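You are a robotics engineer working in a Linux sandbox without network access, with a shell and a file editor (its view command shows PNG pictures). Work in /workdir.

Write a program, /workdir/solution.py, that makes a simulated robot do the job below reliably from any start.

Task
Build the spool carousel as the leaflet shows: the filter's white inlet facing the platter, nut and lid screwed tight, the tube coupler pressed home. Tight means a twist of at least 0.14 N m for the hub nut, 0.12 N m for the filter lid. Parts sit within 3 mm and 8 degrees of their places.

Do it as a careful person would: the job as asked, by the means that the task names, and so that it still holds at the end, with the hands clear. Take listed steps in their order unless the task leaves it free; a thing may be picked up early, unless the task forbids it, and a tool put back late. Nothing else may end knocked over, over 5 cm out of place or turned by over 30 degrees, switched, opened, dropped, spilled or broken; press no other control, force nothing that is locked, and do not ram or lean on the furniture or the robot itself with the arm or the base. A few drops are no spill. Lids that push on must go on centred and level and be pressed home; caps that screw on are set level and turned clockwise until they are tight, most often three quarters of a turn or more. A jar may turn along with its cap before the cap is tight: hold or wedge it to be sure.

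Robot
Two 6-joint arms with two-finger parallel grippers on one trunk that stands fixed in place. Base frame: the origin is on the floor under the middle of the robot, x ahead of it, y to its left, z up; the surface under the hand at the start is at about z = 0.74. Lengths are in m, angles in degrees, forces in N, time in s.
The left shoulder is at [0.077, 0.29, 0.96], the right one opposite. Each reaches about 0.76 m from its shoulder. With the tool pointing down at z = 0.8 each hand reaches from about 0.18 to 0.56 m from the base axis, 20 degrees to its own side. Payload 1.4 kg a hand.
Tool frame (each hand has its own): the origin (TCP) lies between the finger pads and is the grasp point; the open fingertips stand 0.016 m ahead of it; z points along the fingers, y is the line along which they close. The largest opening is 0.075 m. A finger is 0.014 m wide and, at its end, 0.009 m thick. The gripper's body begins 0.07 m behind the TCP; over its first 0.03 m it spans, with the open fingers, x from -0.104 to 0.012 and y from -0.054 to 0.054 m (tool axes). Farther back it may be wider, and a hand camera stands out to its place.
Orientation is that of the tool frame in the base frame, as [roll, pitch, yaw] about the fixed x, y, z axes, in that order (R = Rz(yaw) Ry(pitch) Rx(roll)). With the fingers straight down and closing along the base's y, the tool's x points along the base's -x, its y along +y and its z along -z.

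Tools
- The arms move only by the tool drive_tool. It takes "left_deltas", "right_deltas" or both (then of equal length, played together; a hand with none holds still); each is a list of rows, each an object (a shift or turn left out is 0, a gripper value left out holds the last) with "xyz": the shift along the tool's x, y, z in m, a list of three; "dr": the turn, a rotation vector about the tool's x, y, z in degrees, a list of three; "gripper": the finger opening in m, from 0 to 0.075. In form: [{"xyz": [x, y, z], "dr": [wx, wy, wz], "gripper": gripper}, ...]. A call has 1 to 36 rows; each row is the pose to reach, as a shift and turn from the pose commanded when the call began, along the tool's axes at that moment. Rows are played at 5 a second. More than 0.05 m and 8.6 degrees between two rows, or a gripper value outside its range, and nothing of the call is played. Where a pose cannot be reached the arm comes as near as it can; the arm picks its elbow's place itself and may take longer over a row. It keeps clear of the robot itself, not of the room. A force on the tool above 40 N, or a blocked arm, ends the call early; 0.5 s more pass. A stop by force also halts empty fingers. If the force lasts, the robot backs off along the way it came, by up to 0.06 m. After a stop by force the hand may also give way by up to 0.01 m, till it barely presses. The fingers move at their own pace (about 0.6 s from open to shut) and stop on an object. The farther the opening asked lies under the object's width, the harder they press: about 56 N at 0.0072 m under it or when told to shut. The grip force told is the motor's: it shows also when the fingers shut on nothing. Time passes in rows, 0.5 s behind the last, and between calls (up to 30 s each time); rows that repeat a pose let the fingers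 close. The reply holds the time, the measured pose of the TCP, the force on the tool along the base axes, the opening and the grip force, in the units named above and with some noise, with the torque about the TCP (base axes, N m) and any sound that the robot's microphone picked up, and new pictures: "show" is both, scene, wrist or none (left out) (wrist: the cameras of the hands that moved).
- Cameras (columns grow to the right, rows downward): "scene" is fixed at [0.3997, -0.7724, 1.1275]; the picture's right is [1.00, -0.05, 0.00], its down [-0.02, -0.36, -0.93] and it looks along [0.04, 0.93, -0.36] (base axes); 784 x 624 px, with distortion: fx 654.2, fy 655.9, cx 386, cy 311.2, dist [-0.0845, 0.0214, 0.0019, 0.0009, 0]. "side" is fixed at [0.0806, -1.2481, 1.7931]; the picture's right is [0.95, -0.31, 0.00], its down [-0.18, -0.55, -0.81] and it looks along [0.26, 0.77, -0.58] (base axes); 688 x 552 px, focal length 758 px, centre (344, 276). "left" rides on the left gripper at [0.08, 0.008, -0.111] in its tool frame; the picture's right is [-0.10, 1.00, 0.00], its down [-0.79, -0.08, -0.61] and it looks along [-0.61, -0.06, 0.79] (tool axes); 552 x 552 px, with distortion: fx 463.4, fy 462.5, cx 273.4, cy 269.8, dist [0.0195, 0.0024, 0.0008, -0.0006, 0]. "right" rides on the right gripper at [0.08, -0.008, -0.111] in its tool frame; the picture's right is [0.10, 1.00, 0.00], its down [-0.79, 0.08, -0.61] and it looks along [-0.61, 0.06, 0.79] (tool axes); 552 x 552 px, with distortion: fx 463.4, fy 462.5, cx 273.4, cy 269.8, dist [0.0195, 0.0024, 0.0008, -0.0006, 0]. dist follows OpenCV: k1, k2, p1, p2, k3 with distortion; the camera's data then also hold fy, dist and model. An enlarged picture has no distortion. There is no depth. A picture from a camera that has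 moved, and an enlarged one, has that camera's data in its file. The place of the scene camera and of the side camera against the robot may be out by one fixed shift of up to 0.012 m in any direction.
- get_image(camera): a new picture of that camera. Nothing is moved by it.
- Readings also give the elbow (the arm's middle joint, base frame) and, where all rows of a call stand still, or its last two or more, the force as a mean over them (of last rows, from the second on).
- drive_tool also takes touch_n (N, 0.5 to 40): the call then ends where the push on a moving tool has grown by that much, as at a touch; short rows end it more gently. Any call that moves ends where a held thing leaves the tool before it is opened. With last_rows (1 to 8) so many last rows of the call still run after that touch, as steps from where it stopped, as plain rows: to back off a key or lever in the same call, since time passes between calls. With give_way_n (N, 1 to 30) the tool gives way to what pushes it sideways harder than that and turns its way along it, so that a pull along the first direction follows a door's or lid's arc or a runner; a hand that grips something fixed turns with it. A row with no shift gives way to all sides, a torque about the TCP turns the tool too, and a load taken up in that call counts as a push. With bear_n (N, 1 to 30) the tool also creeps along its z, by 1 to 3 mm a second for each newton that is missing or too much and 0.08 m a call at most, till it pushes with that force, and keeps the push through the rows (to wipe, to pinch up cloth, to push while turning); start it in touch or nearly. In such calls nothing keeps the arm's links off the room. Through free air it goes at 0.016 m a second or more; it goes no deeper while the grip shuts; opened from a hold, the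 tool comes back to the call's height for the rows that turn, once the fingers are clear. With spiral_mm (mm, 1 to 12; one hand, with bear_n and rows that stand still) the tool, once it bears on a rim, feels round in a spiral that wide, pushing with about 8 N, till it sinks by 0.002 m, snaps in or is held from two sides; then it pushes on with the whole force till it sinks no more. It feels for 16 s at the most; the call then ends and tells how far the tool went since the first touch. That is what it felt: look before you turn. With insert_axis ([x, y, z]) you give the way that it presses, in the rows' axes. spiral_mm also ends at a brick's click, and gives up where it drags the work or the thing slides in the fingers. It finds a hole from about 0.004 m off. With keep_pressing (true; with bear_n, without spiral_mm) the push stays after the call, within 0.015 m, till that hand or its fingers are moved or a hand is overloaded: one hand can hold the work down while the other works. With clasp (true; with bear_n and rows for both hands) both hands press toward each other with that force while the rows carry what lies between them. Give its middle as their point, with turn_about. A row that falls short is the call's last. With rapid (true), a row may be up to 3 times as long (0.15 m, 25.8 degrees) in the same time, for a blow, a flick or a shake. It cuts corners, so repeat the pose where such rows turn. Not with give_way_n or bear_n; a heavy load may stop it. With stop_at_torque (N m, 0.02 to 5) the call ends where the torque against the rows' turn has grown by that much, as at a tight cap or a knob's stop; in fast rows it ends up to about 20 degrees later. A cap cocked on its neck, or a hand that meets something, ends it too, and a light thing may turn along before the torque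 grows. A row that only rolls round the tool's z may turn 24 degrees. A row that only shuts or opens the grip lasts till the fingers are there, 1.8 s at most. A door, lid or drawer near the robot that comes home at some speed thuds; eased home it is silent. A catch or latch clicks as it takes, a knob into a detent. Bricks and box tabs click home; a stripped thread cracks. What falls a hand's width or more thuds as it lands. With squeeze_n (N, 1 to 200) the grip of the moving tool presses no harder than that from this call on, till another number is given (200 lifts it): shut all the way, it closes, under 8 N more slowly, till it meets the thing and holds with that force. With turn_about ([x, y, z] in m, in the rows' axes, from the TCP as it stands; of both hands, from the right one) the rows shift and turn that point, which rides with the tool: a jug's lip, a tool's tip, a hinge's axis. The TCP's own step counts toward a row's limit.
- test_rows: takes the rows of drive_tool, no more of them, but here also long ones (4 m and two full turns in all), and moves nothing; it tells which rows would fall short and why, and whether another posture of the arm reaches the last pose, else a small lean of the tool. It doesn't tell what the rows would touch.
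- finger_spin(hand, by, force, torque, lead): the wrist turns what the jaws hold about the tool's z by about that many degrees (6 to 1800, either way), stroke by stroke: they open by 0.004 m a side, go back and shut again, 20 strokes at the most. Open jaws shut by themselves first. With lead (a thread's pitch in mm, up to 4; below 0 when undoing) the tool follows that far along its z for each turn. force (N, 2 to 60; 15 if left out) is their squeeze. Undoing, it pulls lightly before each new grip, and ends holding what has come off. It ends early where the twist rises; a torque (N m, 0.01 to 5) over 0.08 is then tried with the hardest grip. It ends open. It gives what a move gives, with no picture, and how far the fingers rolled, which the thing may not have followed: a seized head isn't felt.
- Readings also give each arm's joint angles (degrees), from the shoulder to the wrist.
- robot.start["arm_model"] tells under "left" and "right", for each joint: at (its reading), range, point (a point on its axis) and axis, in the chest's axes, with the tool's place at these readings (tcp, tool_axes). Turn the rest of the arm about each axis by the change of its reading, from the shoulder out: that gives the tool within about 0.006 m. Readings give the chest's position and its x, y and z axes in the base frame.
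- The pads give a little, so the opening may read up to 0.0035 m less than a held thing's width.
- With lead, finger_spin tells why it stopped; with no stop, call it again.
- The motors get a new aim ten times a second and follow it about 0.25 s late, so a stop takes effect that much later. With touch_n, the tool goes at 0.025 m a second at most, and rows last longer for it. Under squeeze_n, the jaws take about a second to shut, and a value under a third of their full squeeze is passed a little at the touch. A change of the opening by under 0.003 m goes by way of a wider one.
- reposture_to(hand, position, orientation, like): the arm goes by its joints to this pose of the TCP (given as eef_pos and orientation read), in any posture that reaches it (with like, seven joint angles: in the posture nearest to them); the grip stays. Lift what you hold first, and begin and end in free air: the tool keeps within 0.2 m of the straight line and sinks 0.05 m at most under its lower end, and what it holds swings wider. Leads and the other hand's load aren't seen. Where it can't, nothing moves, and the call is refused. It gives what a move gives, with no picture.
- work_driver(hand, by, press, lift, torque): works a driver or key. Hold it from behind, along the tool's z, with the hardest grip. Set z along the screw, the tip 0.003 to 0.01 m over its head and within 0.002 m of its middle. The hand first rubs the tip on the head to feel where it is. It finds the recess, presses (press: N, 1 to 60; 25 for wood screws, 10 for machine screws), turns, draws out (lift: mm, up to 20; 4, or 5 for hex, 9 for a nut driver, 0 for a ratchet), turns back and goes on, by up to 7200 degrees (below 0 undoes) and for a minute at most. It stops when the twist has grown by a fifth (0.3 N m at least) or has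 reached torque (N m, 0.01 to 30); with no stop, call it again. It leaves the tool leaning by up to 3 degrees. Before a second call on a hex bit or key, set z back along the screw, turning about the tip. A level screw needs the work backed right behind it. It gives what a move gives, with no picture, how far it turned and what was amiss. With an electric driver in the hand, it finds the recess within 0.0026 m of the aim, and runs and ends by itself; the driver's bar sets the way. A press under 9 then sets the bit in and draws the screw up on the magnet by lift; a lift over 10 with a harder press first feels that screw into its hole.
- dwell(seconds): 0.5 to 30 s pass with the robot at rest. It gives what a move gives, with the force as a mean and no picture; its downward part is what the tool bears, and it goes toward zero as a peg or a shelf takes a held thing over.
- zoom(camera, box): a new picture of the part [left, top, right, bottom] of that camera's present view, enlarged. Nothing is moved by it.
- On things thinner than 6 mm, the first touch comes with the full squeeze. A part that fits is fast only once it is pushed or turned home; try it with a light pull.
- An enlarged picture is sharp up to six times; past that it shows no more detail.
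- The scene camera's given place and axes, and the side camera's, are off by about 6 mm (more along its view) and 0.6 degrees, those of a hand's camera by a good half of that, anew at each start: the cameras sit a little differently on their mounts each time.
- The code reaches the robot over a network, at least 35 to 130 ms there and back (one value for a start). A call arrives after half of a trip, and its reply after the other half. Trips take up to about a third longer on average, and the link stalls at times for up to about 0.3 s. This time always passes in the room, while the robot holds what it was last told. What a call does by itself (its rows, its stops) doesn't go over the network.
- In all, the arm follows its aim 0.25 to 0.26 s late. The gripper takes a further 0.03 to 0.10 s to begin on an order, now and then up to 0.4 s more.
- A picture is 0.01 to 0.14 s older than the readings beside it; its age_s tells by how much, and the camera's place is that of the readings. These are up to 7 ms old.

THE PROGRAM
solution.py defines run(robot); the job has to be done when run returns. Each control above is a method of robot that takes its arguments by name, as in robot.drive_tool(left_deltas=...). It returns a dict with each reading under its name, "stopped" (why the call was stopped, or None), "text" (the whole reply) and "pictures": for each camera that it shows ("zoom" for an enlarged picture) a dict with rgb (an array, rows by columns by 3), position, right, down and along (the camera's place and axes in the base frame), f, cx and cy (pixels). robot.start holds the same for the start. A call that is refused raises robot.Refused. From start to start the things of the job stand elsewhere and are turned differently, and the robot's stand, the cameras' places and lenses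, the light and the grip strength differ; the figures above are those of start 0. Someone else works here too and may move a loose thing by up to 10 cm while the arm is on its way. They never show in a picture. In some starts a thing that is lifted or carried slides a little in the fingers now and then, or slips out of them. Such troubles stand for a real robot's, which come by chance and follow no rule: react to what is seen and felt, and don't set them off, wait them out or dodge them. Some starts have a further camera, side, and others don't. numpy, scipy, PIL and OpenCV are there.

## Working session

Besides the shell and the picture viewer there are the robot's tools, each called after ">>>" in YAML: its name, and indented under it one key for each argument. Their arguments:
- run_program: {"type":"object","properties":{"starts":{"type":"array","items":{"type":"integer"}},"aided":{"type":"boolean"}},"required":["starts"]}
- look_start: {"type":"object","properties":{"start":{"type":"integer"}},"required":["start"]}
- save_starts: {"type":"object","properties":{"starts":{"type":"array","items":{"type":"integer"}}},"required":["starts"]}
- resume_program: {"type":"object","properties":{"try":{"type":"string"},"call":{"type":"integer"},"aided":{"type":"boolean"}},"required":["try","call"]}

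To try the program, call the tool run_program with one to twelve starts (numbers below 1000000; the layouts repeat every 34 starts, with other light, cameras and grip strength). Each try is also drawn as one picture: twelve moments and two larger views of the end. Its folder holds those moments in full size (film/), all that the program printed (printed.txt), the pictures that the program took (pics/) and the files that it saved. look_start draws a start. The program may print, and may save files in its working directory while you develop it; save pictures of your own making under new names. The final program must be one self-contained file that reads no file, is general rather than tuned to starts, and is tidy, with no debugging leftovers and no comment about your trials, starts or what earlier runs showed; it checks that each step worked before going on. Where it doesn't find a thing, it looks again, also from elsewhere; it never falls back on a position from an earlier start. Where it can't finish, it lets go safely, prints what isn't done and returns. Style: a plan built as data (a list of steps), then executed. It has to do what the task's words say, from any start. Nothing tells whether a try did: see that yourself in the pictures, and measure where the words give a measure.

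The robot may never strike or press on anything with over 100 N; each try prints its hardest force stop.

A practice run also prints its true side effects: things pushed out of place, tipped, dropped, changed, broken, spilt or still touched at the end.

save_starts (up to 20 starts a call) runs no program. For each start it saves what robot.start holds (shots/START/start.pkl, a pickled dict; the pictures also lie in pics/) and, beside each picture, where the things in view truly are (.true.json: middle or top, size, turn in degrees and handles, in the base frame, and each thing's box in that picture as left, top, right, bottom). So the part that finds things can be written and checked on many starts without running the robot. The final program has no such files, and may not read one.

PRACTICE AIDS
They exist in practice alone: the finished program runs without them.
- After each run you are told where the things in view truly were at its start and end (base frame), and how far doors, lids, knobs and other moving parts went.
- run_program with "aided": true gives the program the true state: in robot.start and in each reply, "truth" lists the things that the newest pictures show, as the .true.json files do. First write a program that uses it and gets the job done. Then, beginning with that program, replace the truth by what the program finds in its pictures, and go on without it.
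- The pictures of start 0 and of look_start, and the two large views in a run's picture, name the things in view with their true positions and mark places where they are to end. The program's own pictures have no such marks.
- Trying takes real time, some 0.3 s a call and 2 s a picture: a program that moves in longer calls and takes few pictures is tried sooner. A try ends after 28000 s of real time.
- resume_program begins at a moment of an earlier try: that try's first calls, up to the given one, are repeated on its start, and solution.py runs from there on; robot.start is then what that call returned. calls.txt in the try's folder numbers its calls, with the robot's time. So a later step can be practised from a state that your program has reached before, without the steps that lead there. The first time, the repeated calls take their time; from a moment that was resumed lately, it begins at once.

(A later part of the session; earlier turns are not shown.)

```bash
cd /workdir && cat src/i_bench.py src/j_grasps.py
```

```text
# ---------------------------------------------------------------------------------------------
# The bench: the arms, and what they have seen
# ---------------------------------------------------------------------------------------------

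# Where the left hand goes to look over the table (x, y, z, yaw and pitch in degrees); the right one mirrors it.
SURVEY = [(0.22, 0.16, 0.95, 15, -20), (0.26, 0.08, 1.0, 30, 0), (0.26, 0.28, 1.0, 45, 0), (0.30, 0.28, 1.0, 75, 0),
          (0.50, 0.28, 0.95, 45, 10), (0.46, 0.28, 1.0, 15, 10), (0.46, 0.12, 0.95, -30, 10), (0.30, 0.16, 1.0, -60, 10)]
# Until it has been seen, the table is taken to be covered with things, and with taller ones at the back.
UNSEEN = [(0.45, 0, 0, 0.3, 0.6, 0, 0.84), (0.88, 0, 0, 0.3, 0.6, 0, 0.93), (0.93, 0, 0, 0.3, 0.6, 0, 1.01)]
CLOSE_BY = [3 * MM, 3 * MM, 0.3 * MM, 0.3 * DEG, 0.3 * DEG, 10 * DEG]


class Bench:
    """Keeps the poses of the things that are known; `built` lists those that are in their places."""

    def __init__(self, robot, plan):
        self.arms = [Arm(robot, 'left', 1), Arm(robot, 'right', -1)]
        self.counts = Counter(['leaflet', 'tray'] + [step.kind for step in plan])
        self.things, self.built, self.mistakes = [], [], []
        self.clutter, self.wall, self.area = UNSEEN, 0.42, None
        self.working = None

    def all(self, kind):
        return [t for t in self.things if t.kind == kind]

    def loose(self, kind):
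        return [t for t in self.all(kind) if t not in self.built]

    @property
    def base(self):
        return self.built[0]

    def besides(self, *things):
        return [t for t in self.things if t not in things]

    # Getting about

    def room(self, arm, *ignored):
        """What an arm must keep clear of."""
        side = arm.chain.side
        body = [(0.07, 0.3 * side, 0, 0, 0, 0.06, 1.1), (0.2, -0.33 * side, 0, 0.2, 0.08, 0, 1.4)]
        boxes = [box for t in self.besides(*ignored) if t.kind != 'leaflet'
                 for box in footprints(t.shape, t.pose) if box[-1] > TABLE + 7.5 * MM]
        return Room(boxes + body + self.clutter, next((t.pose for t in self.all('leaflet')), None), self.wall)

    def go(self, arm, T, grip=None, load=None, show=True):
        """Takes an arm to a pose, with the other one out of its way."""
        if self.working not in (None, arm):
            self.park(self.working)
        self.working = arm
        spheres = hull(max(arm.width, grip or 0))
        room = self.room(arm)
        if load:
            spheres, room = np.vstack([spheres, load.spheres]), self.room(arm, load.part)
        arm.follow(route(arm, T, room, spheres, 0.03 if load else 0.045), hold=2, grip=grip, show=show)

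    def park(self, arm):
        self.working = None
        self.go(arm, tool_pose([0.27, 0.33 * arm.chain.side, 1.05], 0, 14 * DEG), show=False)
        self.working = None

    def tour(self, arm, poses):
        """Pictures from those of some poses that an arm gets to."""
        views = []
        for T in poses:
            with suppress(Trouble):
                self.go(arm, T, WIDE_OPEN)
                views.append(arm.look())
        return views

    def survey(self, arm, variant=0):
        """Pictures of an arm's half of the table; each variant looks from somewhat different places."""
        side, shift = arm.chain.side, (-1) ** variant * min(variant, 1) * np.array([0.02, 0.04, 0, 12, 0])
        return self.tour(arm, [tool_pose([x, y * side, z], yaw * side * DEG, pitch * DEG)
                               for x, y, z, yaw, pitch in SURVEY + shift])

    def circle(self, arm, point, count, distances=(0.22, 0.28, 0.35)):
        """Poses, as different as may be, from which an arm sees a point."""
        poses = viewpoints(arm, point, self.room(arm), distances)
        angles = arm.true.inverse(poses)
        easy = (angles[:, 1] > -15 * DEG) & (abs(angles[:, 5]) < 85 * DEG)
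        poses, angles = poses[easy], angles[easy] * [2, 1.5, 1.5, 1.5, 2.5, 0.7]
        chosen = [np.linalg.norm(angles - angles.mean(0), axis=1).argmin()] if len(poses) else []
        while 0 < len(chosen) < count:
            chosen.append(np.linalg.norm(angles[:, None] - angles[chosen], axis=2).min(1).argmax())
        return poses[chosen[:1] + sorted(chosen[1:], key=lambda i: angles[i, 5])]

    # Getting to know the table

    def prepare(self):
        """Looks the table over, calibrates both arms on the base and finds the parts."""
        for arm in self.arms:
            arm.anchor()
            self.park(arm)
        pictures, base = {arm: [] for arm in self.arms}, None
        for variant in range(3):
            for arm in self.arms:
                views = self.survey(arm, variant)
                balance_white(arm, views)
                find_mount(arm, views)
                pictures[arm] += [view.source for view in views]
            fits = [fit for arm in self.arms for source in pictures[arm] if (fit := find_base(arm.view(*source)))]
            if fits:
                base = max(fits, key=lambda fit: (fit.share - 0.45) * fit.seen).pose
                break
        if base is None:
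            raise Trouble('the base is not to be seen')
        base = pose(p=[*base[:2, 3], TABLE]) @ spin(heading(base))
        for arm, freedom in zip(self.arms[::-1], (1.0, 1e-4)):
            base = self.calibrate_on(arm, base, np.array([0.03, 0.03, 1e-5, 1e-5, 1e-5, 0.1]) * freedom + 1e-6)
        self.things = [Thing('base', base)]
        self.built = self.things[:]
        views = [arm.view(*source) for arm in self.arms for source in pictures[arm]]
        self.take_stock(views)
        for variant in (1, 2):
            if self.missing():
                views += [view for arm in self.arms[::-1] for view in self.survey(arm, variant)]
                self.take_stock(views[-2 * len(SURVEY):])
        if not self.all('leaflet'):
            raise Trouble('the leaflet is not to be seen')
        places = np.array([t.middle[:2] for t in self.things if t.kind != 'leaflet'])
        beyond = (0.45, places[:, 1].min() - 0.4, 0, 0.4, 0.3, 0, TABLE + 0.085)
        self.wall, self.clutter, self.area = find_wall(views), find_clutter(views, self.things) + [beyond], ConvexHull(places)

    def calibrate_on(self, arm, base, spread):
        """Calibrates an arm on pictures of the base from all sides. Gives the base's pose."""
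        shape = SHAPES['base']
        for distances in ((0.22, 0.28, 0.35), (0.25, 0.32), (0.24, 0.3, 0.38)):
            seen, misses = [], np.array([])
            for T in self.circle(arm, apply(base, [0.025, 0, 0]), 8, distances):
                for view in self.tour(arm, [T]):
                    fit = fit_edges([view], shape, slide(view, shape, base, 0.025)[0], [0.02] * 3 + [2 * DEG] * 3, 5 * MM)
                    fit = fit if fit.share > 0.6 else find_base(view)
                    if fit:
                        seen.append((view, fit))
                        found, misses = calibrate(arm, seen, base, spread)
                        base = found if misses[-1] < 3 else base
            log(arm.name, 'calibration', misses.round(1), np.array([f.share for _, f in seen]))  #DEV
            if (misses < 3).sum() >= max(5, len(misses) - 2):
                return found
            spread = np.array([0.03, 0.03, 1e-5, 1e-5, 1e-5, 0.1])
        raise Trouble(f'the {arm.name} arm could not be calibrated')

    def missing(self):
        return [kind for kind in KINDS if len(self.all(kind)) < self.counts[kind]]

    def take_stock(self, views):
        """Searches pictures for whatever is missing."""
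        for kind in self.missing():
            for score, T in search(views, kind, self.things):
                thing = Thing(kind, T)
                refuted = any(k == kind and np.linalg.norm(thing.middle - p) < 0.012 for k, p in self.mistakes)
                if score > (0.4 if refuted or kind == 'ball' else 0.25) and kind in self.missing() and not taken(thing.middle, self.all(kind)):
                    self.things.append(thing)
                    log('found', kind, round(score, 2), T[:3, 3] / MM, 'lying' * int(T[2, 2] < 0.9))  #DEV

    def recover(self, kind, point):
        """Looks for a part that has gone from a point: first round there, then all over the table."""
        arms = sorted(self.arms, key=lambda arm: np.linalg.norm(point - arm.chain.shoulder))
        known = len(self.all(kind))
        self.take_stock(self.tour(arms[0], self.circle(arms[0], point, 3, (0.25, 0.3))))
        for variant, arm in product(range(3), arms):
            if len(self.all(kind)) == known:
                self.take_stock(self.survey(arm, variant))

    # Keeping track

    def shift(self, thing, T):
        """Takes a new pose for a thing; what is built moves with the base, and the balls with their cage."""
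        for part in self.built[1:]:
            if thing is self.base or (thing.kind, part.kind) == ('cage', 'ball'):
                part.pose = T @ inv(thing.pose) @ part.pose
        thing.pose = T

    def track(self, view, thing, reach=0.014):
        """Brings a thing's pose up to date from a picture. Tells whether it was found near where it should be."""
        others = self.besides(thing)
        if thing.kind == 'ball':
            near = [(score, T) for score, T in glints(view, others) if apart(T, thing.pose) < reach]
            score, T = max(near, key=lambda pair: pair[0], default=(0.0, None))
        else:
            score, T = best_guess(view, thing.kind, [thing.pose], others, reach)
        if score > 0.4:
            self.shift(thing, T)
        return score > 0.4

    def track_around(self, view, point, *ignored):
        """Brings up to date what lies round a point and shows well in a picture."""
        for thing in self.besides(*ignored, *self.built):
            dots = apply(thing.pose, thing.shape.dots[::5])
            near = np.linalg.norm(thing.middle - point) < 0.1 + thing.shape.radius
            if near and thing.kind != 'leaflet' and view.shows(dots).mean() > (0.25 if thing.kind == 'tray' else 0.7):
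                self.track(view, thing)

    def measure(self, arm, thing, guesses=None, spread=CLOSE_BY, reach=0.006, view=None):
        """Fits a thing to an enlarged picture. Gives the fit, or None if the thing isn't there."""
        view = view or arm.zoom(thing.middle, thing.shape.size + reach + 0.002)
        shape, guesses = thing.shape, guesses or [thing.pose]
        others = in_the_way(view, shape, thing.pose, self.besides(thing))
        turns = np.arange(-2, 3) * shape.period / 5 if 0 < shape.period < 2 else [0]
        tried = [pair for T in guesses for turn in turns for pair in slides(view, shape, T @ spin(turn), reach, others, 3)]
        fit = best_fit(view, shape, tried, spread, others)
        colours = likeness(view, thing.kind, fit.pose, others)
        show(view, f'{thing.kind} {fit.share:.2f} {colours:.2f}', [(shape, fit.pose, others)])  #DEV
        log('  measure', thing.kind, f'{fit.share:.2f} {colours:.2f} {fit.seen:.0f}', step_text(fit.pose, thing.pose))  #DEV
        return fit if fit.share > 0.3 and colours > 0.6 and fit.seen > 10 else None


# ---------------------------------------------------------------------------------------------
# Choosing how to hold a part
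# ---------------------------------------------------------------------------------------------

YAWS = np.arange(0, 360, 10)
PAD = np.array([0, 0, 11 * MM])
ELBOW_ROOM = 11 * MM
HOVER = 22 * MM
AWKWARD = 7.0


@dataclass(frozen=True)
class Seat:
    """Where a part is to go. It may be turned there by any multiple of `turns` degrees.

    It begins to engage `entry` above its pose, and the fingers let go of it `drop` above it.
    """
    pose: np.ndarray
    turns: int = 10
    entry: float = 0.0
    drop: float = 0.0
    stroke: int = 0


def upright(thing):
    return thing.pose[2, 2] > 0.9


def grasps(part, things):
    """Tool poses in a part's frame, by pitch and yaw. The part's axis runs through PAD."""
    tips = KINDS[part.kind].tips * MM
    if upright(part):
        pitches, tips = np.r_[-20:46:5], max(tips, floor_under(part.middle, things) - part.pose[2, 3] - 0.5 * MM)
    else:
        pitches = np.r_[-80:-40:5, 45:81:5]
    heights = tips + 5 * MM * np.cos(pitches * DEG) + 6 * MM * abs(np.sin(pitches * DEG))
    if part.kind == 'ball':
        heights[:] = part.shape.radius
    row = [tool_pose(UP * height, 0, pitch * DEG) @ pose(p=-PAD) for height, pitch in zip(heights, pitches)]
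    return np.array([spin(yaw * DEG) for yaw in YAWS]) @ np.array(row)[:, None]


def shortfall(value, enough):
    return np.maximum(1 - value / enough, 0) ** 2


def effort(arm, poses, room, opening, lift, fussiness):
    """How awkward each of some tool poses is; infinite where the hand cannot get down to it from `lift` above.

    `fussiness` is how much it matters that the camera looks down steeply, which makes it judge distances well.
    """
    T = poses.reshape(-1, 4, 4)
    reach = np.minimum(arm.room(T), arm.room(pose(p=UP * lift) @ T))
    costs, within = np.full(len(T), np.inf), reach > 3 * DEG
    if within.any():
        T, eye, spheres = T[within], arm.camera[:3, 3], hull(opening)
        gaps = room.gaps(T, spheres)
        fingers, body = (gaps[:, chosen].min(1) for chosen in (spheres[:, 3] < 6 * MM, spheres[:, 3] > 6 * MM))
        sight = room.clearance(T, np.c_[np.linspace(0.25 * eye, eye, 12), np.full(12, 7 * MM)])
        slant = np.arccos(T[:, 2, :3] @ unit(eye - PAD))
        q = arm.true.inverse(T)
        costs[within] = (3 * shortfall(reach[within], 20 * DEG) + 5 * shortfall(fingers, 7 * MM) + 3 * shortfall(body, 22 * MM)
                         + 3 * (sight < 0) + fussiness * (np.maximum(slant - 30 * DEG, 0) / (20 * DEG)) ** 2
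                         + 0.2 * q[:, 5] ** 2 + 4 * np.minimum(q[:, 1], 0) ** 2 + 0.5 * np.arccos(-T[:, 2, 2].clip(-1, 1)) ** 2
                         + np.where((fingers > 0.5 * MM) & (body > 4 * MM), 0, np.inf))
    return costs.reshape(poses.shape[:-2])


def taking_effort(arm, part, table, room):
    """The effort of taking a part with each grasp of a table."""
    kind, poses = KINDS[part.kind], part.pose @ table
    allowed = np.isin(YAWS, kind.sides) & (abs(poses[..., 2, 1]) < 0.18) & (poses[..., 2, 2] < -0.6)
    costs = np.full(allowed.shape, np.inf)
    costs[allowed] = effort(arm, poses[allowed], room, kind.width * MM + ELBOW_ROOM, 0.025, 0.3)
    return costs + 30 * poses[..., 2, 1] ** 2


def putting_effort(arm, kind, table, seat, room):
    """The effort of putting a part in its seat with the tool at each pose of a table, and of turning it there."""
    costs = effort(arm, raised(seat.pose, seat.drop) @ table, room, KINDS[kind].width * MM + 8 * MM,
                   seat.entry - seat.drop + HOVER, 1.0 if seat.entry else 0.1)
    return np.mean([np.roll(costs, k, -1) for k in range(seat.stroke // 10 + 1)], 0)


def best_turned(costs, turns):
    """For each grasp the least cost, if the part may be turned by multiples of `turns` degrees."""
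    return np.min([np.roll(costs, turn // 10, -1) for turn in range(0, 360, turns)], 0)
```

```bash
cd /workdir && cat src/c_parts.py src/h_room.py dev/tail.py dev/t5.py dev/build.py
```

```text
# ---------------------------------------------------------------------------------------------
# The kit. Each part has its origin in the middle of its underside; the base has it under the axle.
# ---------------------------------------------------------------------------------------------

def at(x=0.0, y=0.0, z=0.0, turn=0.0):
    """A pose given in mm and degrees."""
    return pose(rot(UP * turn * DEG), np.array([x, y, z]) * MM)


def make_base():
    wall = [(x, side * x, z) for x, z in ((6.2, 6), (10.2, 6), (10.2, 26), (7.2, 26), (6.2, 25)) for side in (-1, 1)]
    return Shape([plate('dark', (-71.9, 139.9), (-71.9, 71.9), (1.8, 6), 0.8), tube('steel', 36, 48, 6, 6.05),
                  Turned('steel', [(0, 6), (3.87, 6), (3.87, 65.6), (2.9, 67), (0, 67)])]
                 + [Convex('orange', wall, at(120, turn=a)) for a in range(0, 360, 90)], 2 * np.pi)


def make_cage():
    solids = [tube('yellow', 4.4, 12, 0, 17.2)]
    for turn in range(0, 360, 60):
        pocket = at(turn=turn) @ at(42)
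        solids += [tube('yellow', 9.95, 13.5, 0, 6.1, pocket), block('yellow', (11, 29.5), (-3, 3), (0, 4.5), at(turn=turn)),
                   block('yellow', (12.5, 29.5), (-3, 3), (0, 4.5), pocket @ at(turn=120))]
    return Shape(solids, 60 * DEG)


def make_housing():
    cup = [(0, 14.6), (15.4, 14.6), (16, 15.2), (16, 32.2), (13.45, 32.2), (13.45, 37.8), (10.55, 37.8), (10.55, 18), (0, 18)]
    inlet = [(0, 15.5), (4, 15.5), (4, 21.2), (4.9, 24.2), (0, 24.2)]
    return Shape([prism('orange', 4, [(10.2, 0), (10.2, 14.6)]), Turned('orange', cup),
                  Turned('pale', inlet, pose(rot([0, -np.pi / 2, 0]), UP * 24.3 * MM))], 2 * np.pi)


def make_tray():
    pin = [(0, 6), (6.5, 6), (6.5, 16), (3.5, 16), (3.5, 21), (0, 21)]
    return Shape([block('pale', (-140, 140), (-50, 50), (2, 6)), block('pale', (-10, 10), (-10, 10), (6, 18), at(0, 27.5)),
                  tube('pale', 3.2, 6.8, 6, 15, at(55, 27.5))]
                 + [Turned('pale', pin, at(x, 27.5)) for x in (-115, -60)]
                 + [tube('pale', 6.5, 9.5, 6, 9, at(x, -27.3)) for x in range(-115, 116, 46)], 2 * np.pi)


def make_leaflet():
    """The leaning sheet, known by the teal disc in its lower corner."""
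    sheet = pose(rot([0, -61.7 * DEG, 0]), np.array([-21.7, 0, 3.4]) * MM)
    return Shape([block('pale', (0, 297), (-85, 334), (-3, 0), sheet), block('dark', (11, 79.7), (-65.3, 34.9), (0, 0.05), sheet),
                  tube('teal', 12, 29.5, 0.05, 0.1, sheet @ at(45.8))], 2 * np.pi)


SHAPES = {
    'base': make_base(), 'cage': make_cage(), 'housing': make_housing(), 'tray': make_tray(), 'leaflet': make_leaflet(),
    'ball': Shape([Ball('steel', 9.5)]),
    'platter': Shape([disc('teal', 4.6, 65, 4, 0.8), tube('dark', 52, 60, 4, 4.3),
                      Turned('teal', [(4.6, 4), (17, 4), (17, 25.3), (16.3, 26), (11.4, 26), (11.4, 19), (4.6, 19)])]),
    'adapter': Shape([Turned('pale', [(17.45, 0), (25.75, 0), (25.75, 11.7), (21.65, 21.8), (17.45, 21.8)])]),
    'bearing': Shape([disc('steel', 4.05, 11, 7, 0.55), tube('red', 6, 9.42, 7, 7.03)]),
    'washer': Shape([disc('yellow', 4.6, 9.95, 2, 0.45)]),
    'nut': Shape([disc('green', 4.4, 14.2, 12, 0.3, lobes=(10, 1.75))], 36 * DEG),
    'post': Shape([prism('blue', 4, [(5, 0), (6.03, 1), (6.03, 79), (5, 80)])], 90 * DEG),
    'felt': Shape([disc('pink', 0, 10, 19.2, 0.95)]),
    'lid': Shape([disc('dark', 3.2, 17.6, 12.7, 0.45, lobes=(18, 0.88))], 20 * DEG),
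    'coupler': Shape([Turned('yellow', [(0, 0), (2, 0), (2.95, 1.2), (2.95, 6), (0, 6)]), prism('yellow', 6, [(6, 6), (6, 17)]),
                      tube('blue', 0, 5.03, 17, 20), tube('pale', 0, 2, 20, 46)], 60 * DEG),
}
TRAY_SEATS = {'bearing': at(-115, 27.5, 16), 'washer': at(-60, 27.5, 16), 'post': at(0, 27.5, 6)}


def lying(radius, roll=0.0):
    """The pose of a part that has fallen on its side."""
    return at(z=radius) @ pose(rot([0, np.pi / 2, 0])) @ at(turn=roll)


@dataclass(frozen=True)
class Spot:
    """How a grey part shows from above: a disc, at some height, that is brighter (sign 1) or darker than a ring."""
    height: float
    disc: float
    ring: float
    sign: int
    least: float


@dataclass(frozen=True)
class Kind:
    """How to find and hold a part.

    cue: the colour or the Spot that gives it away; rests: the poses in which it may lie;
    width and tips: where the fingers take it, as its width and their ends' height in mm;
    sides: the yaws, in degrees, from which the hand may take it.
    """
    cue: object
    rests: tuple = (at(),)
    width: float = 0.0
    tips: float = 0.0
    sides: tuple = tuple(range(0, 360, 10))


KINDS = {
    'leaflet': Kind('teal'),
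    'platter': Kind('teal', width=34, tips=10),
    'cage': Kind('yellow', width=24, tips=8),
    'post': Kind('blue', (at(z=6), lying(6)), width=12, tips=58, sides=(0, 90, 180, 270)),
    'bearing': Kind('red', (at(z=16), at()), width=22, tips=3.2),
    'washer': Kind('yellow', (at(z=16), at()), width=20, tips=-2.5),
    'tray': Kind('pale'),
    'housing': Kind('orange', (at(), lying(16, 90), lying(16, 0), lying(16, -90)), width=32, tips=16,
                    sides=tuple(yaw % 360 for side in (0, 180) for yaw in range(side - 40, side + 41, 10))),
    'nut': Kind('green', width=27.5, tips=3),
    'felt': Kind('pink', (at(), lying(10)), width=20, tips=10),
    'coupler': Kind('blue', (at(), lying(6)), width=12, tips=8, sides=tuple(range(30, 360, 60))),
    'adapter': Kind(Spot(22, 13, 19.5, -1, 10), width=51.5, tips=3),
    'lid': Kind(Spot(8, 14, 27, -1, 20), width=35, tips=3),
    'ball': Kind(Spot(13, 2.5, 8, 1, 12), width=19, tips=4.5),
}


# ---------------------------------------------------------------------------------------------
# Keeping clear of things
# ---------------------------------------------------------------------------------------------

def hull(opening):
    """Spheres (x, y, z, radius) that cover the hand and its camera, in the tool's frame."""
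    half = opening / 2 / MM
    finger = [(x, y, z, 1) for x in (-6, 0, 6) for y in (1, 8) for z in (15, 7)]
    finger += [(x, 4.5, z, 5) for z, far in ((4, -14), (-4, -21), (-12, -28)) for x in np.arange(2, far, -7.0)]
    finger += [(x, y, z, 8) for z, far, ys in ((-24, -38, (7,)), (-36, -52, (8, 12)), (-48, -74, (8, 17)), (-58, -96, (8, 23)))
               for x in np.arange(0, far, -12.0) for y in ys]
    spheres = [(x, side * (half + y), z, r) for x, y, z, r in finger for side in (-1, 1)]
    spheres += [(x, y, -76, 15) for x in np.linspace(-92, 0, 5) for y in np.linspace(-42, 42, 5)]
    spheres += [(-48, 0, z, 42) for z in (-115, -160, -205, -245)] + [(x, 0, -130, 14) for x in (10, 30, 50)]
    return np.array(spheres + [(88, 0, -125, 28)]) * MM


def footprints(shape, T):
    """Upright, rounded boxes (x, y, angle, half length, half width, rounding, top) around a shape's solids."""
    boxes = []
    for solid in shape.solids:
        frame = T @ solid.frame
        corners = apply(frame, solid.corners())
        if isinstance(solid, Turned) and abs(frame[2, 2]) > 0.97:
            boxes.append((*corners[:, :2].mean(0), 0, 0, 0, solid.radius, corners[:, 2].max()))
        else:
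            centre, size, angle = cv2.minAreaRect(corners[:, :2].astype(np.float32))
            boxes.append((*centre, angle * DEG, size[0] / 2, size[1] / 2, 0, corners[:, 2].max()))
    return boxes


class Room:
    """What stands on and around the table: boxes that reach down to it, the leaning leaflet and the wall."""

    def __init__(self, boxes=(), leaflet=None, wall=0.42):
        self.boxes, self.leaflet, self.wall = np.array(list(boxes) + footprints(SHELF, np.eye(4))), leaflet, wall

    def distance(self, points):
        """How far points are from the nearest obstacle; distances over 0.1 may come out too large."""
        x, y, z = np.moveaxis(points, -1, 0)
        gaps = self.wall - y
        if self.leaflet is not None:
            sheet = SHAPES['leaflet'].solids[0]
            up, along, ahead = np.moveaxis(apply(inv(self.leaflet @ sheet.frame), points), -1, 0)
            low, high = sheet.points.min(0), sheet.points.max(0)
            gaps = np.minimum(gaps, np.maximum.reduce([ahead, up - high[0], along - high[1], low[1] - along]))
        low, high = np.array([x.min(), y.min(), z.min()]) - 0.1, np.array([x.max(), y.max()]) + 0.1
        for cx, cy, angle, length, width, rounding, top in self.boxes.astype(points.dtype):
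            reach = np.hypot(length, width) + rounding
            if top > low[2] and low[0] - reach < cx < high[0] + reach and low[1] - reach < cy < high[1] + reach:
                c, s = np.cos(angle), np.sin(angle)
                u, v = abs(c * (x - cx) + s * (y - cy)) - length, abs(c * (y - cy) - s * (x - cx)) - width
                aside = np.hypot(np.maximum(u, 0), np.maximum(v, 0)) + np.minimum(np.maximum(u, v), 0) - rounding
                above = z - top
                gap = np.hypot(np.maximum(aside, 0), np.maximum(above, 0)) + np.minimum(np.maximum(aside, above), 0)
                gaps = np.minimum(gaps, gap)
        return gaps

    def gaps(self, poses, spheres):
        """The distance from any obstacle of spheres that ride with each of some poses. Small ones may graze the table."""
        poses = np.asarray(poses, np.float32).reshape(-1, 4, 4)
        points = spheres[:, :3].astype(np.float32) @ poses[:, :3, :3].transpose(0, 2, 1) + poses[:, None, :3, 3]
        table = points[..., 2] - TABLE + np.where(spheres[:, 3] > 6 * MM, 0, 6 * MM)
        return np.minimum(self.distance(points), table) - spheres[:, 3]

    def clearance(self, poses, spheres):
        return self.gaps(poses, spheres).min(1)


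def bearing_of(arm, point):
    """The direction in which a point lies from an arm's shoulder."""
    return bearing(point - arm.chain.shoulder)


def above(arm, T, height):
    """A pose raised by `height` and, where the arm is too short for that, drawn in towards it."""
    inward = -polar(1.0, bearing_of(arm, T[:3, 3]), 0.0)
    poses = np.array([shifted(T, UP * height + inward * d) for d in np.arange(0, 0.1, 0.001)])
    room = arm.room(poses)
    good = room > min(2 * DEG, arm.room(T))
    return poses[good.argmax() if good.any() else room.argmax()]


def sweep(arm, start, end, step):
    """Poses along the straight line between two postures in joint space."""
    a, b = arm.true.inverse(start), arm.true.inverse(end)
    poses = [arm.true.forward(a + (b - a) * t) for t in np.linspace(0, 1, 7)]
    moves = np.array([difference(p, q) for p, q in zip(poses[1:], poses)])
    rows = 6 * max(np.linalg.norm(moves[:, :3], axis=1).max() / step, np.linalg.norm(moves[:, 3:], axis=1).max() / (8.8 * DEG))
    return [arm.true.forward(a + (b - a) * t) for t in eased(rows)]


def route(arm, end, room, spheres, step=0.045):
    """A way to a pose: up as far as needed, across, and down."""
    start, best = arm.goal, None
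    wanted = min(0.022, room.clearance([start, end], spheres).min() + 0.015)
    for level in min(start[2, 3], end[2, 3]) + np.arange(0, 0.26, 0.02):
        up, down = (max(level - T[2, 3], 0) for T in (start, end))
        ends = np.array([above(arm, start, up), above(arm, end, down)])
        if arm.room(ends).min() < 0:
            continue
        across = sweep(arm, *ends, 0.015)
        gap = room.clearance(across, spheres).min()
        if best is None or gap > best[0] + MM:
            best = gap, up, down, ends
        if gap >= wanted:
            break
    if best is None or best[0] < 2 * MM:
        raise Trouble(f'no clear way for the {arm.name} arm')
    _, up, down, ends = best
    rise = [above(arm, start, up * t) for t in eased(up / 0.035)] if up else []
    sink = [above(arm, end, down * (1 - t)) for t in eased(down / 0.03)] if down else []
    return rise + sweep(arm, *ends, step) + sink


def viewpoints(arm, point, room, distances):
    """Tool poses from which the camera sees a point well clear of the fingers."""
    poses = [tool_pose((0, 0, 0), bearing_of(arm, point) + turn * DEG, pitch * DEG)
             for turn, pitch in product(range(-90, 91, 15), range(-25, 45, 5))]
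    sight = unit(np.array([0, -0.19, 1]))
    poses = np.array([shifted(T, point - apply(T @ arm.camera, sight * d)) for T in poses for d in distances])
    poses = poses[arm.room(poses) > 4 * DEG]
    if len(poses):
        hidden = SHELF.solids[0].blocks((poses @ arm.camera)[:, :3, 3], point - [0.02, 0, 0])
        poses = poses[(room.clearance(poses, hull(WIDE_OPEN)) > 0.02) & ~hidden]
    return poses
import os,glob,io,traceback
_LOG=open('log.txt','w');_N=[0];_R=[None]
def log(*a):
    r=_R[0];print(f'[{r.n if r else 0}]',*a,file=_LOG,flush=True)
def step_text(T,T0,axes=None):
    d=difference(T,T0);d=d if axes is None else axes.T@d
    return '(%.1f %.1f %.1f | %.1f %.1f %.1f)'%(*d[:3]/MM,*d[3:]/DEG)
def tool_text(T): return 'at %.0f %.0f %.0f yaw %.0f pitch %.0f'%(*T[:3,3]/MM,bearing(T[:3,1])/DEG-90,-np.arctan2(T[2,0],-T[2,2])/DEG)
def show(view,text,items):
    os.makedirs('dbg',exist_ok=True);im=view.rgb[:,:,::-1].copy()
    for shape,T,others in items:
        P,D,w=outline(view,shape,T,others)
        for p,x in zip(view.project(apply(T,P)) if len(P) else [],w): cv2.circle(im,tuple(int(round(v*8)) for v in p),8,(0,0,255) if x>.9 else (255,128,0),-1,cv2.LINE_AA,3)
    cv2.putText(im,f'{_R[0].n} {text}',(5,22),0,.7,(255,0,255),2);_N[0]+=1
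    cv2.imwrite(f'dbg/{_R[0].n:04d}_{_N[0]:03d}_{text.split()[0]}.jpg',im)
    pickle.dump(dict(text=text,n=_R[0].n,place=view.place,tool=view.tool,opening=view.source[3],white=np.median(view.rgb[::9,::9]/(view.balanced[::9,::9]+1e-3),(0,1)),poses=[(next((k for k,s in SHAPES.items() if s is sh),None),T,[(next((k for k,s in SHAPES.items() if s is o),None),To) for o,To in ot]) for sh,T,ot in items]),_FITS);_FITS.flush()
_FITS=open('fits.pkl','wb')
SIDE=False;RETRY=True
def sound(arm): return ' '.join(f'{k}: {v}' for k,v in arm.reply.items() if not k.startswith(('left','right','chest')) and k not in('t','text','pictures') and v is not None)[:150]
def side_look(arm,point,r=.035):
    if not SIDE: return
    v=View(_R[0].scene);u,w=v.project(point).astype(int).tolist();h=max(int(r/v.pixel_size(point)),40)
    im=arm.robot.zoom(camera='scene',box=[u-h,w-h,u+h,w+h])['pictures']['zoom']['rgb']
    os.makedirs('dbg',exist_ok=True);cv2.imwrite(f'dbg/{_R[0].n:04d}_side.jpg',np.asarray(im)[:,:,::-1])
class _P(pickle.Pickler):
    def persistent_id(s,o):
        if o is _R[0]: return 'robot'
        if isinstance(o,type) and globals().get(o.__name__) is o and o.__module__==__name__: return o.__name__
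class _U(pickle.Unpickler):
    def persistent_load(s,k): return _R[0] if k=='robot' else globals()[k]
def _key(r): return '%.2f_%.4f_%.4f'%(r['t'],r['left_eef_pos'][0],r['right_eef_pos'][0])
def checkpoint(bench,i):
    r=_R[0];reply=r.dwell(seconds=.5);os.makedirs('/workdir/state',exist_ok=True)
    for a in bench.arms: a.take(reply)
    _P(open(f'/workdir/state/{_key(reply)}.pkl','wb')).dump((bench,i,r.scene,r.n));log('CHECKPOINT step',i,'t',reply['t'],'real %.0f'%(time.time()-_T0))
def begin(robot):
    global _T0;_T0=time.time()
    r=_R[0]=Rec(robot);f=f'/workdir/state/{_key(robot.start)}.pkl'
    if robot.start['t']>0:
        bench,i,r.scene,r.n=_U(open(f,'rb')).load();return bench,i
    r.scene=robot.start['pictures']['scene'];bench=Fitter(r,PLAN);bench.prepare();return bench,0
SIDE=True;RETRY=False
def exp(self,step,T):
    load=self.load;arm=load.arm;part=load.part;onto=self.onto(step);per=round(part.shape.period/DEG)
    seat=T@load.held;P=lambda a,z: raised(seat,z)@spin(a*DEG)@inv(load.held)
    def state(tag,a):
        ang=heading(inv(seat)@arm.pose@load.held)/DEG
        tr=[(t['name'][-4:],t['foot_top_z'],t['yaw']) for t in arm.reply.get('truth',[]) if any(k in t['name'] for k in('nut','lid','base','housing')) and t['centre'][1]>-.3] if isinstance(arm.reply.get('truth'),list) else ''
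        log(tag,'cmd %.0f lag %.1f'%(a,wrap(a-ang,360)),load.error(T)/MM,'F',arm.reading('wrist_force'),'M',arm.reading('torque'),'J6lag %.2f'%((arm.command-arm.q)[5]/DEG),'w %.1f'%(arm.width/MM),tr,arm.reply.get('sound',''),[k for k in arm.reply if not k.startswith(('left','right','chest')) and k not in('t','text','pictures','truth','stopped')])
    z=lambda:load.error(T)[2]
    for f in(3,6): self.push([P(0,z())],f);state('push',0)
    side_look(arm,part.middle)
    A=np.arange(-300,301,10);room=self.room(arm,part);poses=np.array([P(a,0) for a in A])
    ok=(arm.room(poses)>6*DEG)&(room.clearance(poses,hull(arm.width+.008))>1*MM);i=j=30
    while i>0 and ok[i-1]:i-=1
    while j<60 and ok[j+1]:j+=1
    lo,hi=A[i],A[j];log('range',lo,hi,arm.q/DEG);a=0;total=0
    for stroke in range(STROKES):
        while a-30>=lo:
            self.push([P(a-7.5*k,z()) for k in range(1,5)],4,show=True);a-=30;total+=30;state(f'turn {total}',a)
            if abs(wrap(a-heading(inv(seat)@arm.pose@load.held)/DEG,360))>LAG: break
        side_look(arm,part.middle)
        if a-30>=lo: break
        zz=z();arm.grip(arm.width+.008);b=a+int((hi-a)/per)*per
        arm.follow([P(x,zz+MM) for x in np.linspace(a,b,int((b-a)/8)+2)],hold=1);a=b;state('back',a);arm.grip(0,squeeze_n=25);state('shut',a)
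    self.push([P(heading(inv(seat)@arm.pose@load.held)/DEG,z())],0);state('ease',a)
    return True
Fitter.screw=exp;STROKES=8;LAG=2.5
def run(robot):
    bench,first=begin(robot);s=int(os.getcwd().split('start')[-1])
    try:
        for i,step in list(enumerate(PLAN))[12 if s in(3,5,7) else 0:]:
            log('STEP',i,step.kind,'t',bench.arms[0].reply['t'],bench.arms[1].reply['t'])
            for k in range(3):
                try: bench.perform(step);break
                except Trouble as t:
                    if 'where it had' not in str(t) and 'slipped' not in str(t) or k==2: raise
    except Exception: log(traceback.format_exc());print(traceback.format_exc()[-300:])
"""build.py [tail.py] : development build with a tail;  build.py final : the clean single file"""
import glob,sys,re
src=''.join(open(f).read() for f in sorted(glob.glob('/workdir/src/[a-y]_*.py')))
if sys.argv[1]=='final':
    out=''.join(l for l in src.splitlines(True) if '#DEV' not in l)
else:
    out=src+"\nimport sys,pickle,time\nsys.path.insert(0,'/workdir/dev')\nfrom harness import *\nnp.set_printoptions(precision=2,suppress=True,linewidth=190)\n"+open('/workdir/dev/tail.py').read()+open('/workdir/dev/'+sys.argv[1]).read()
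open('/workdir/solution.py','w').write(out)
```

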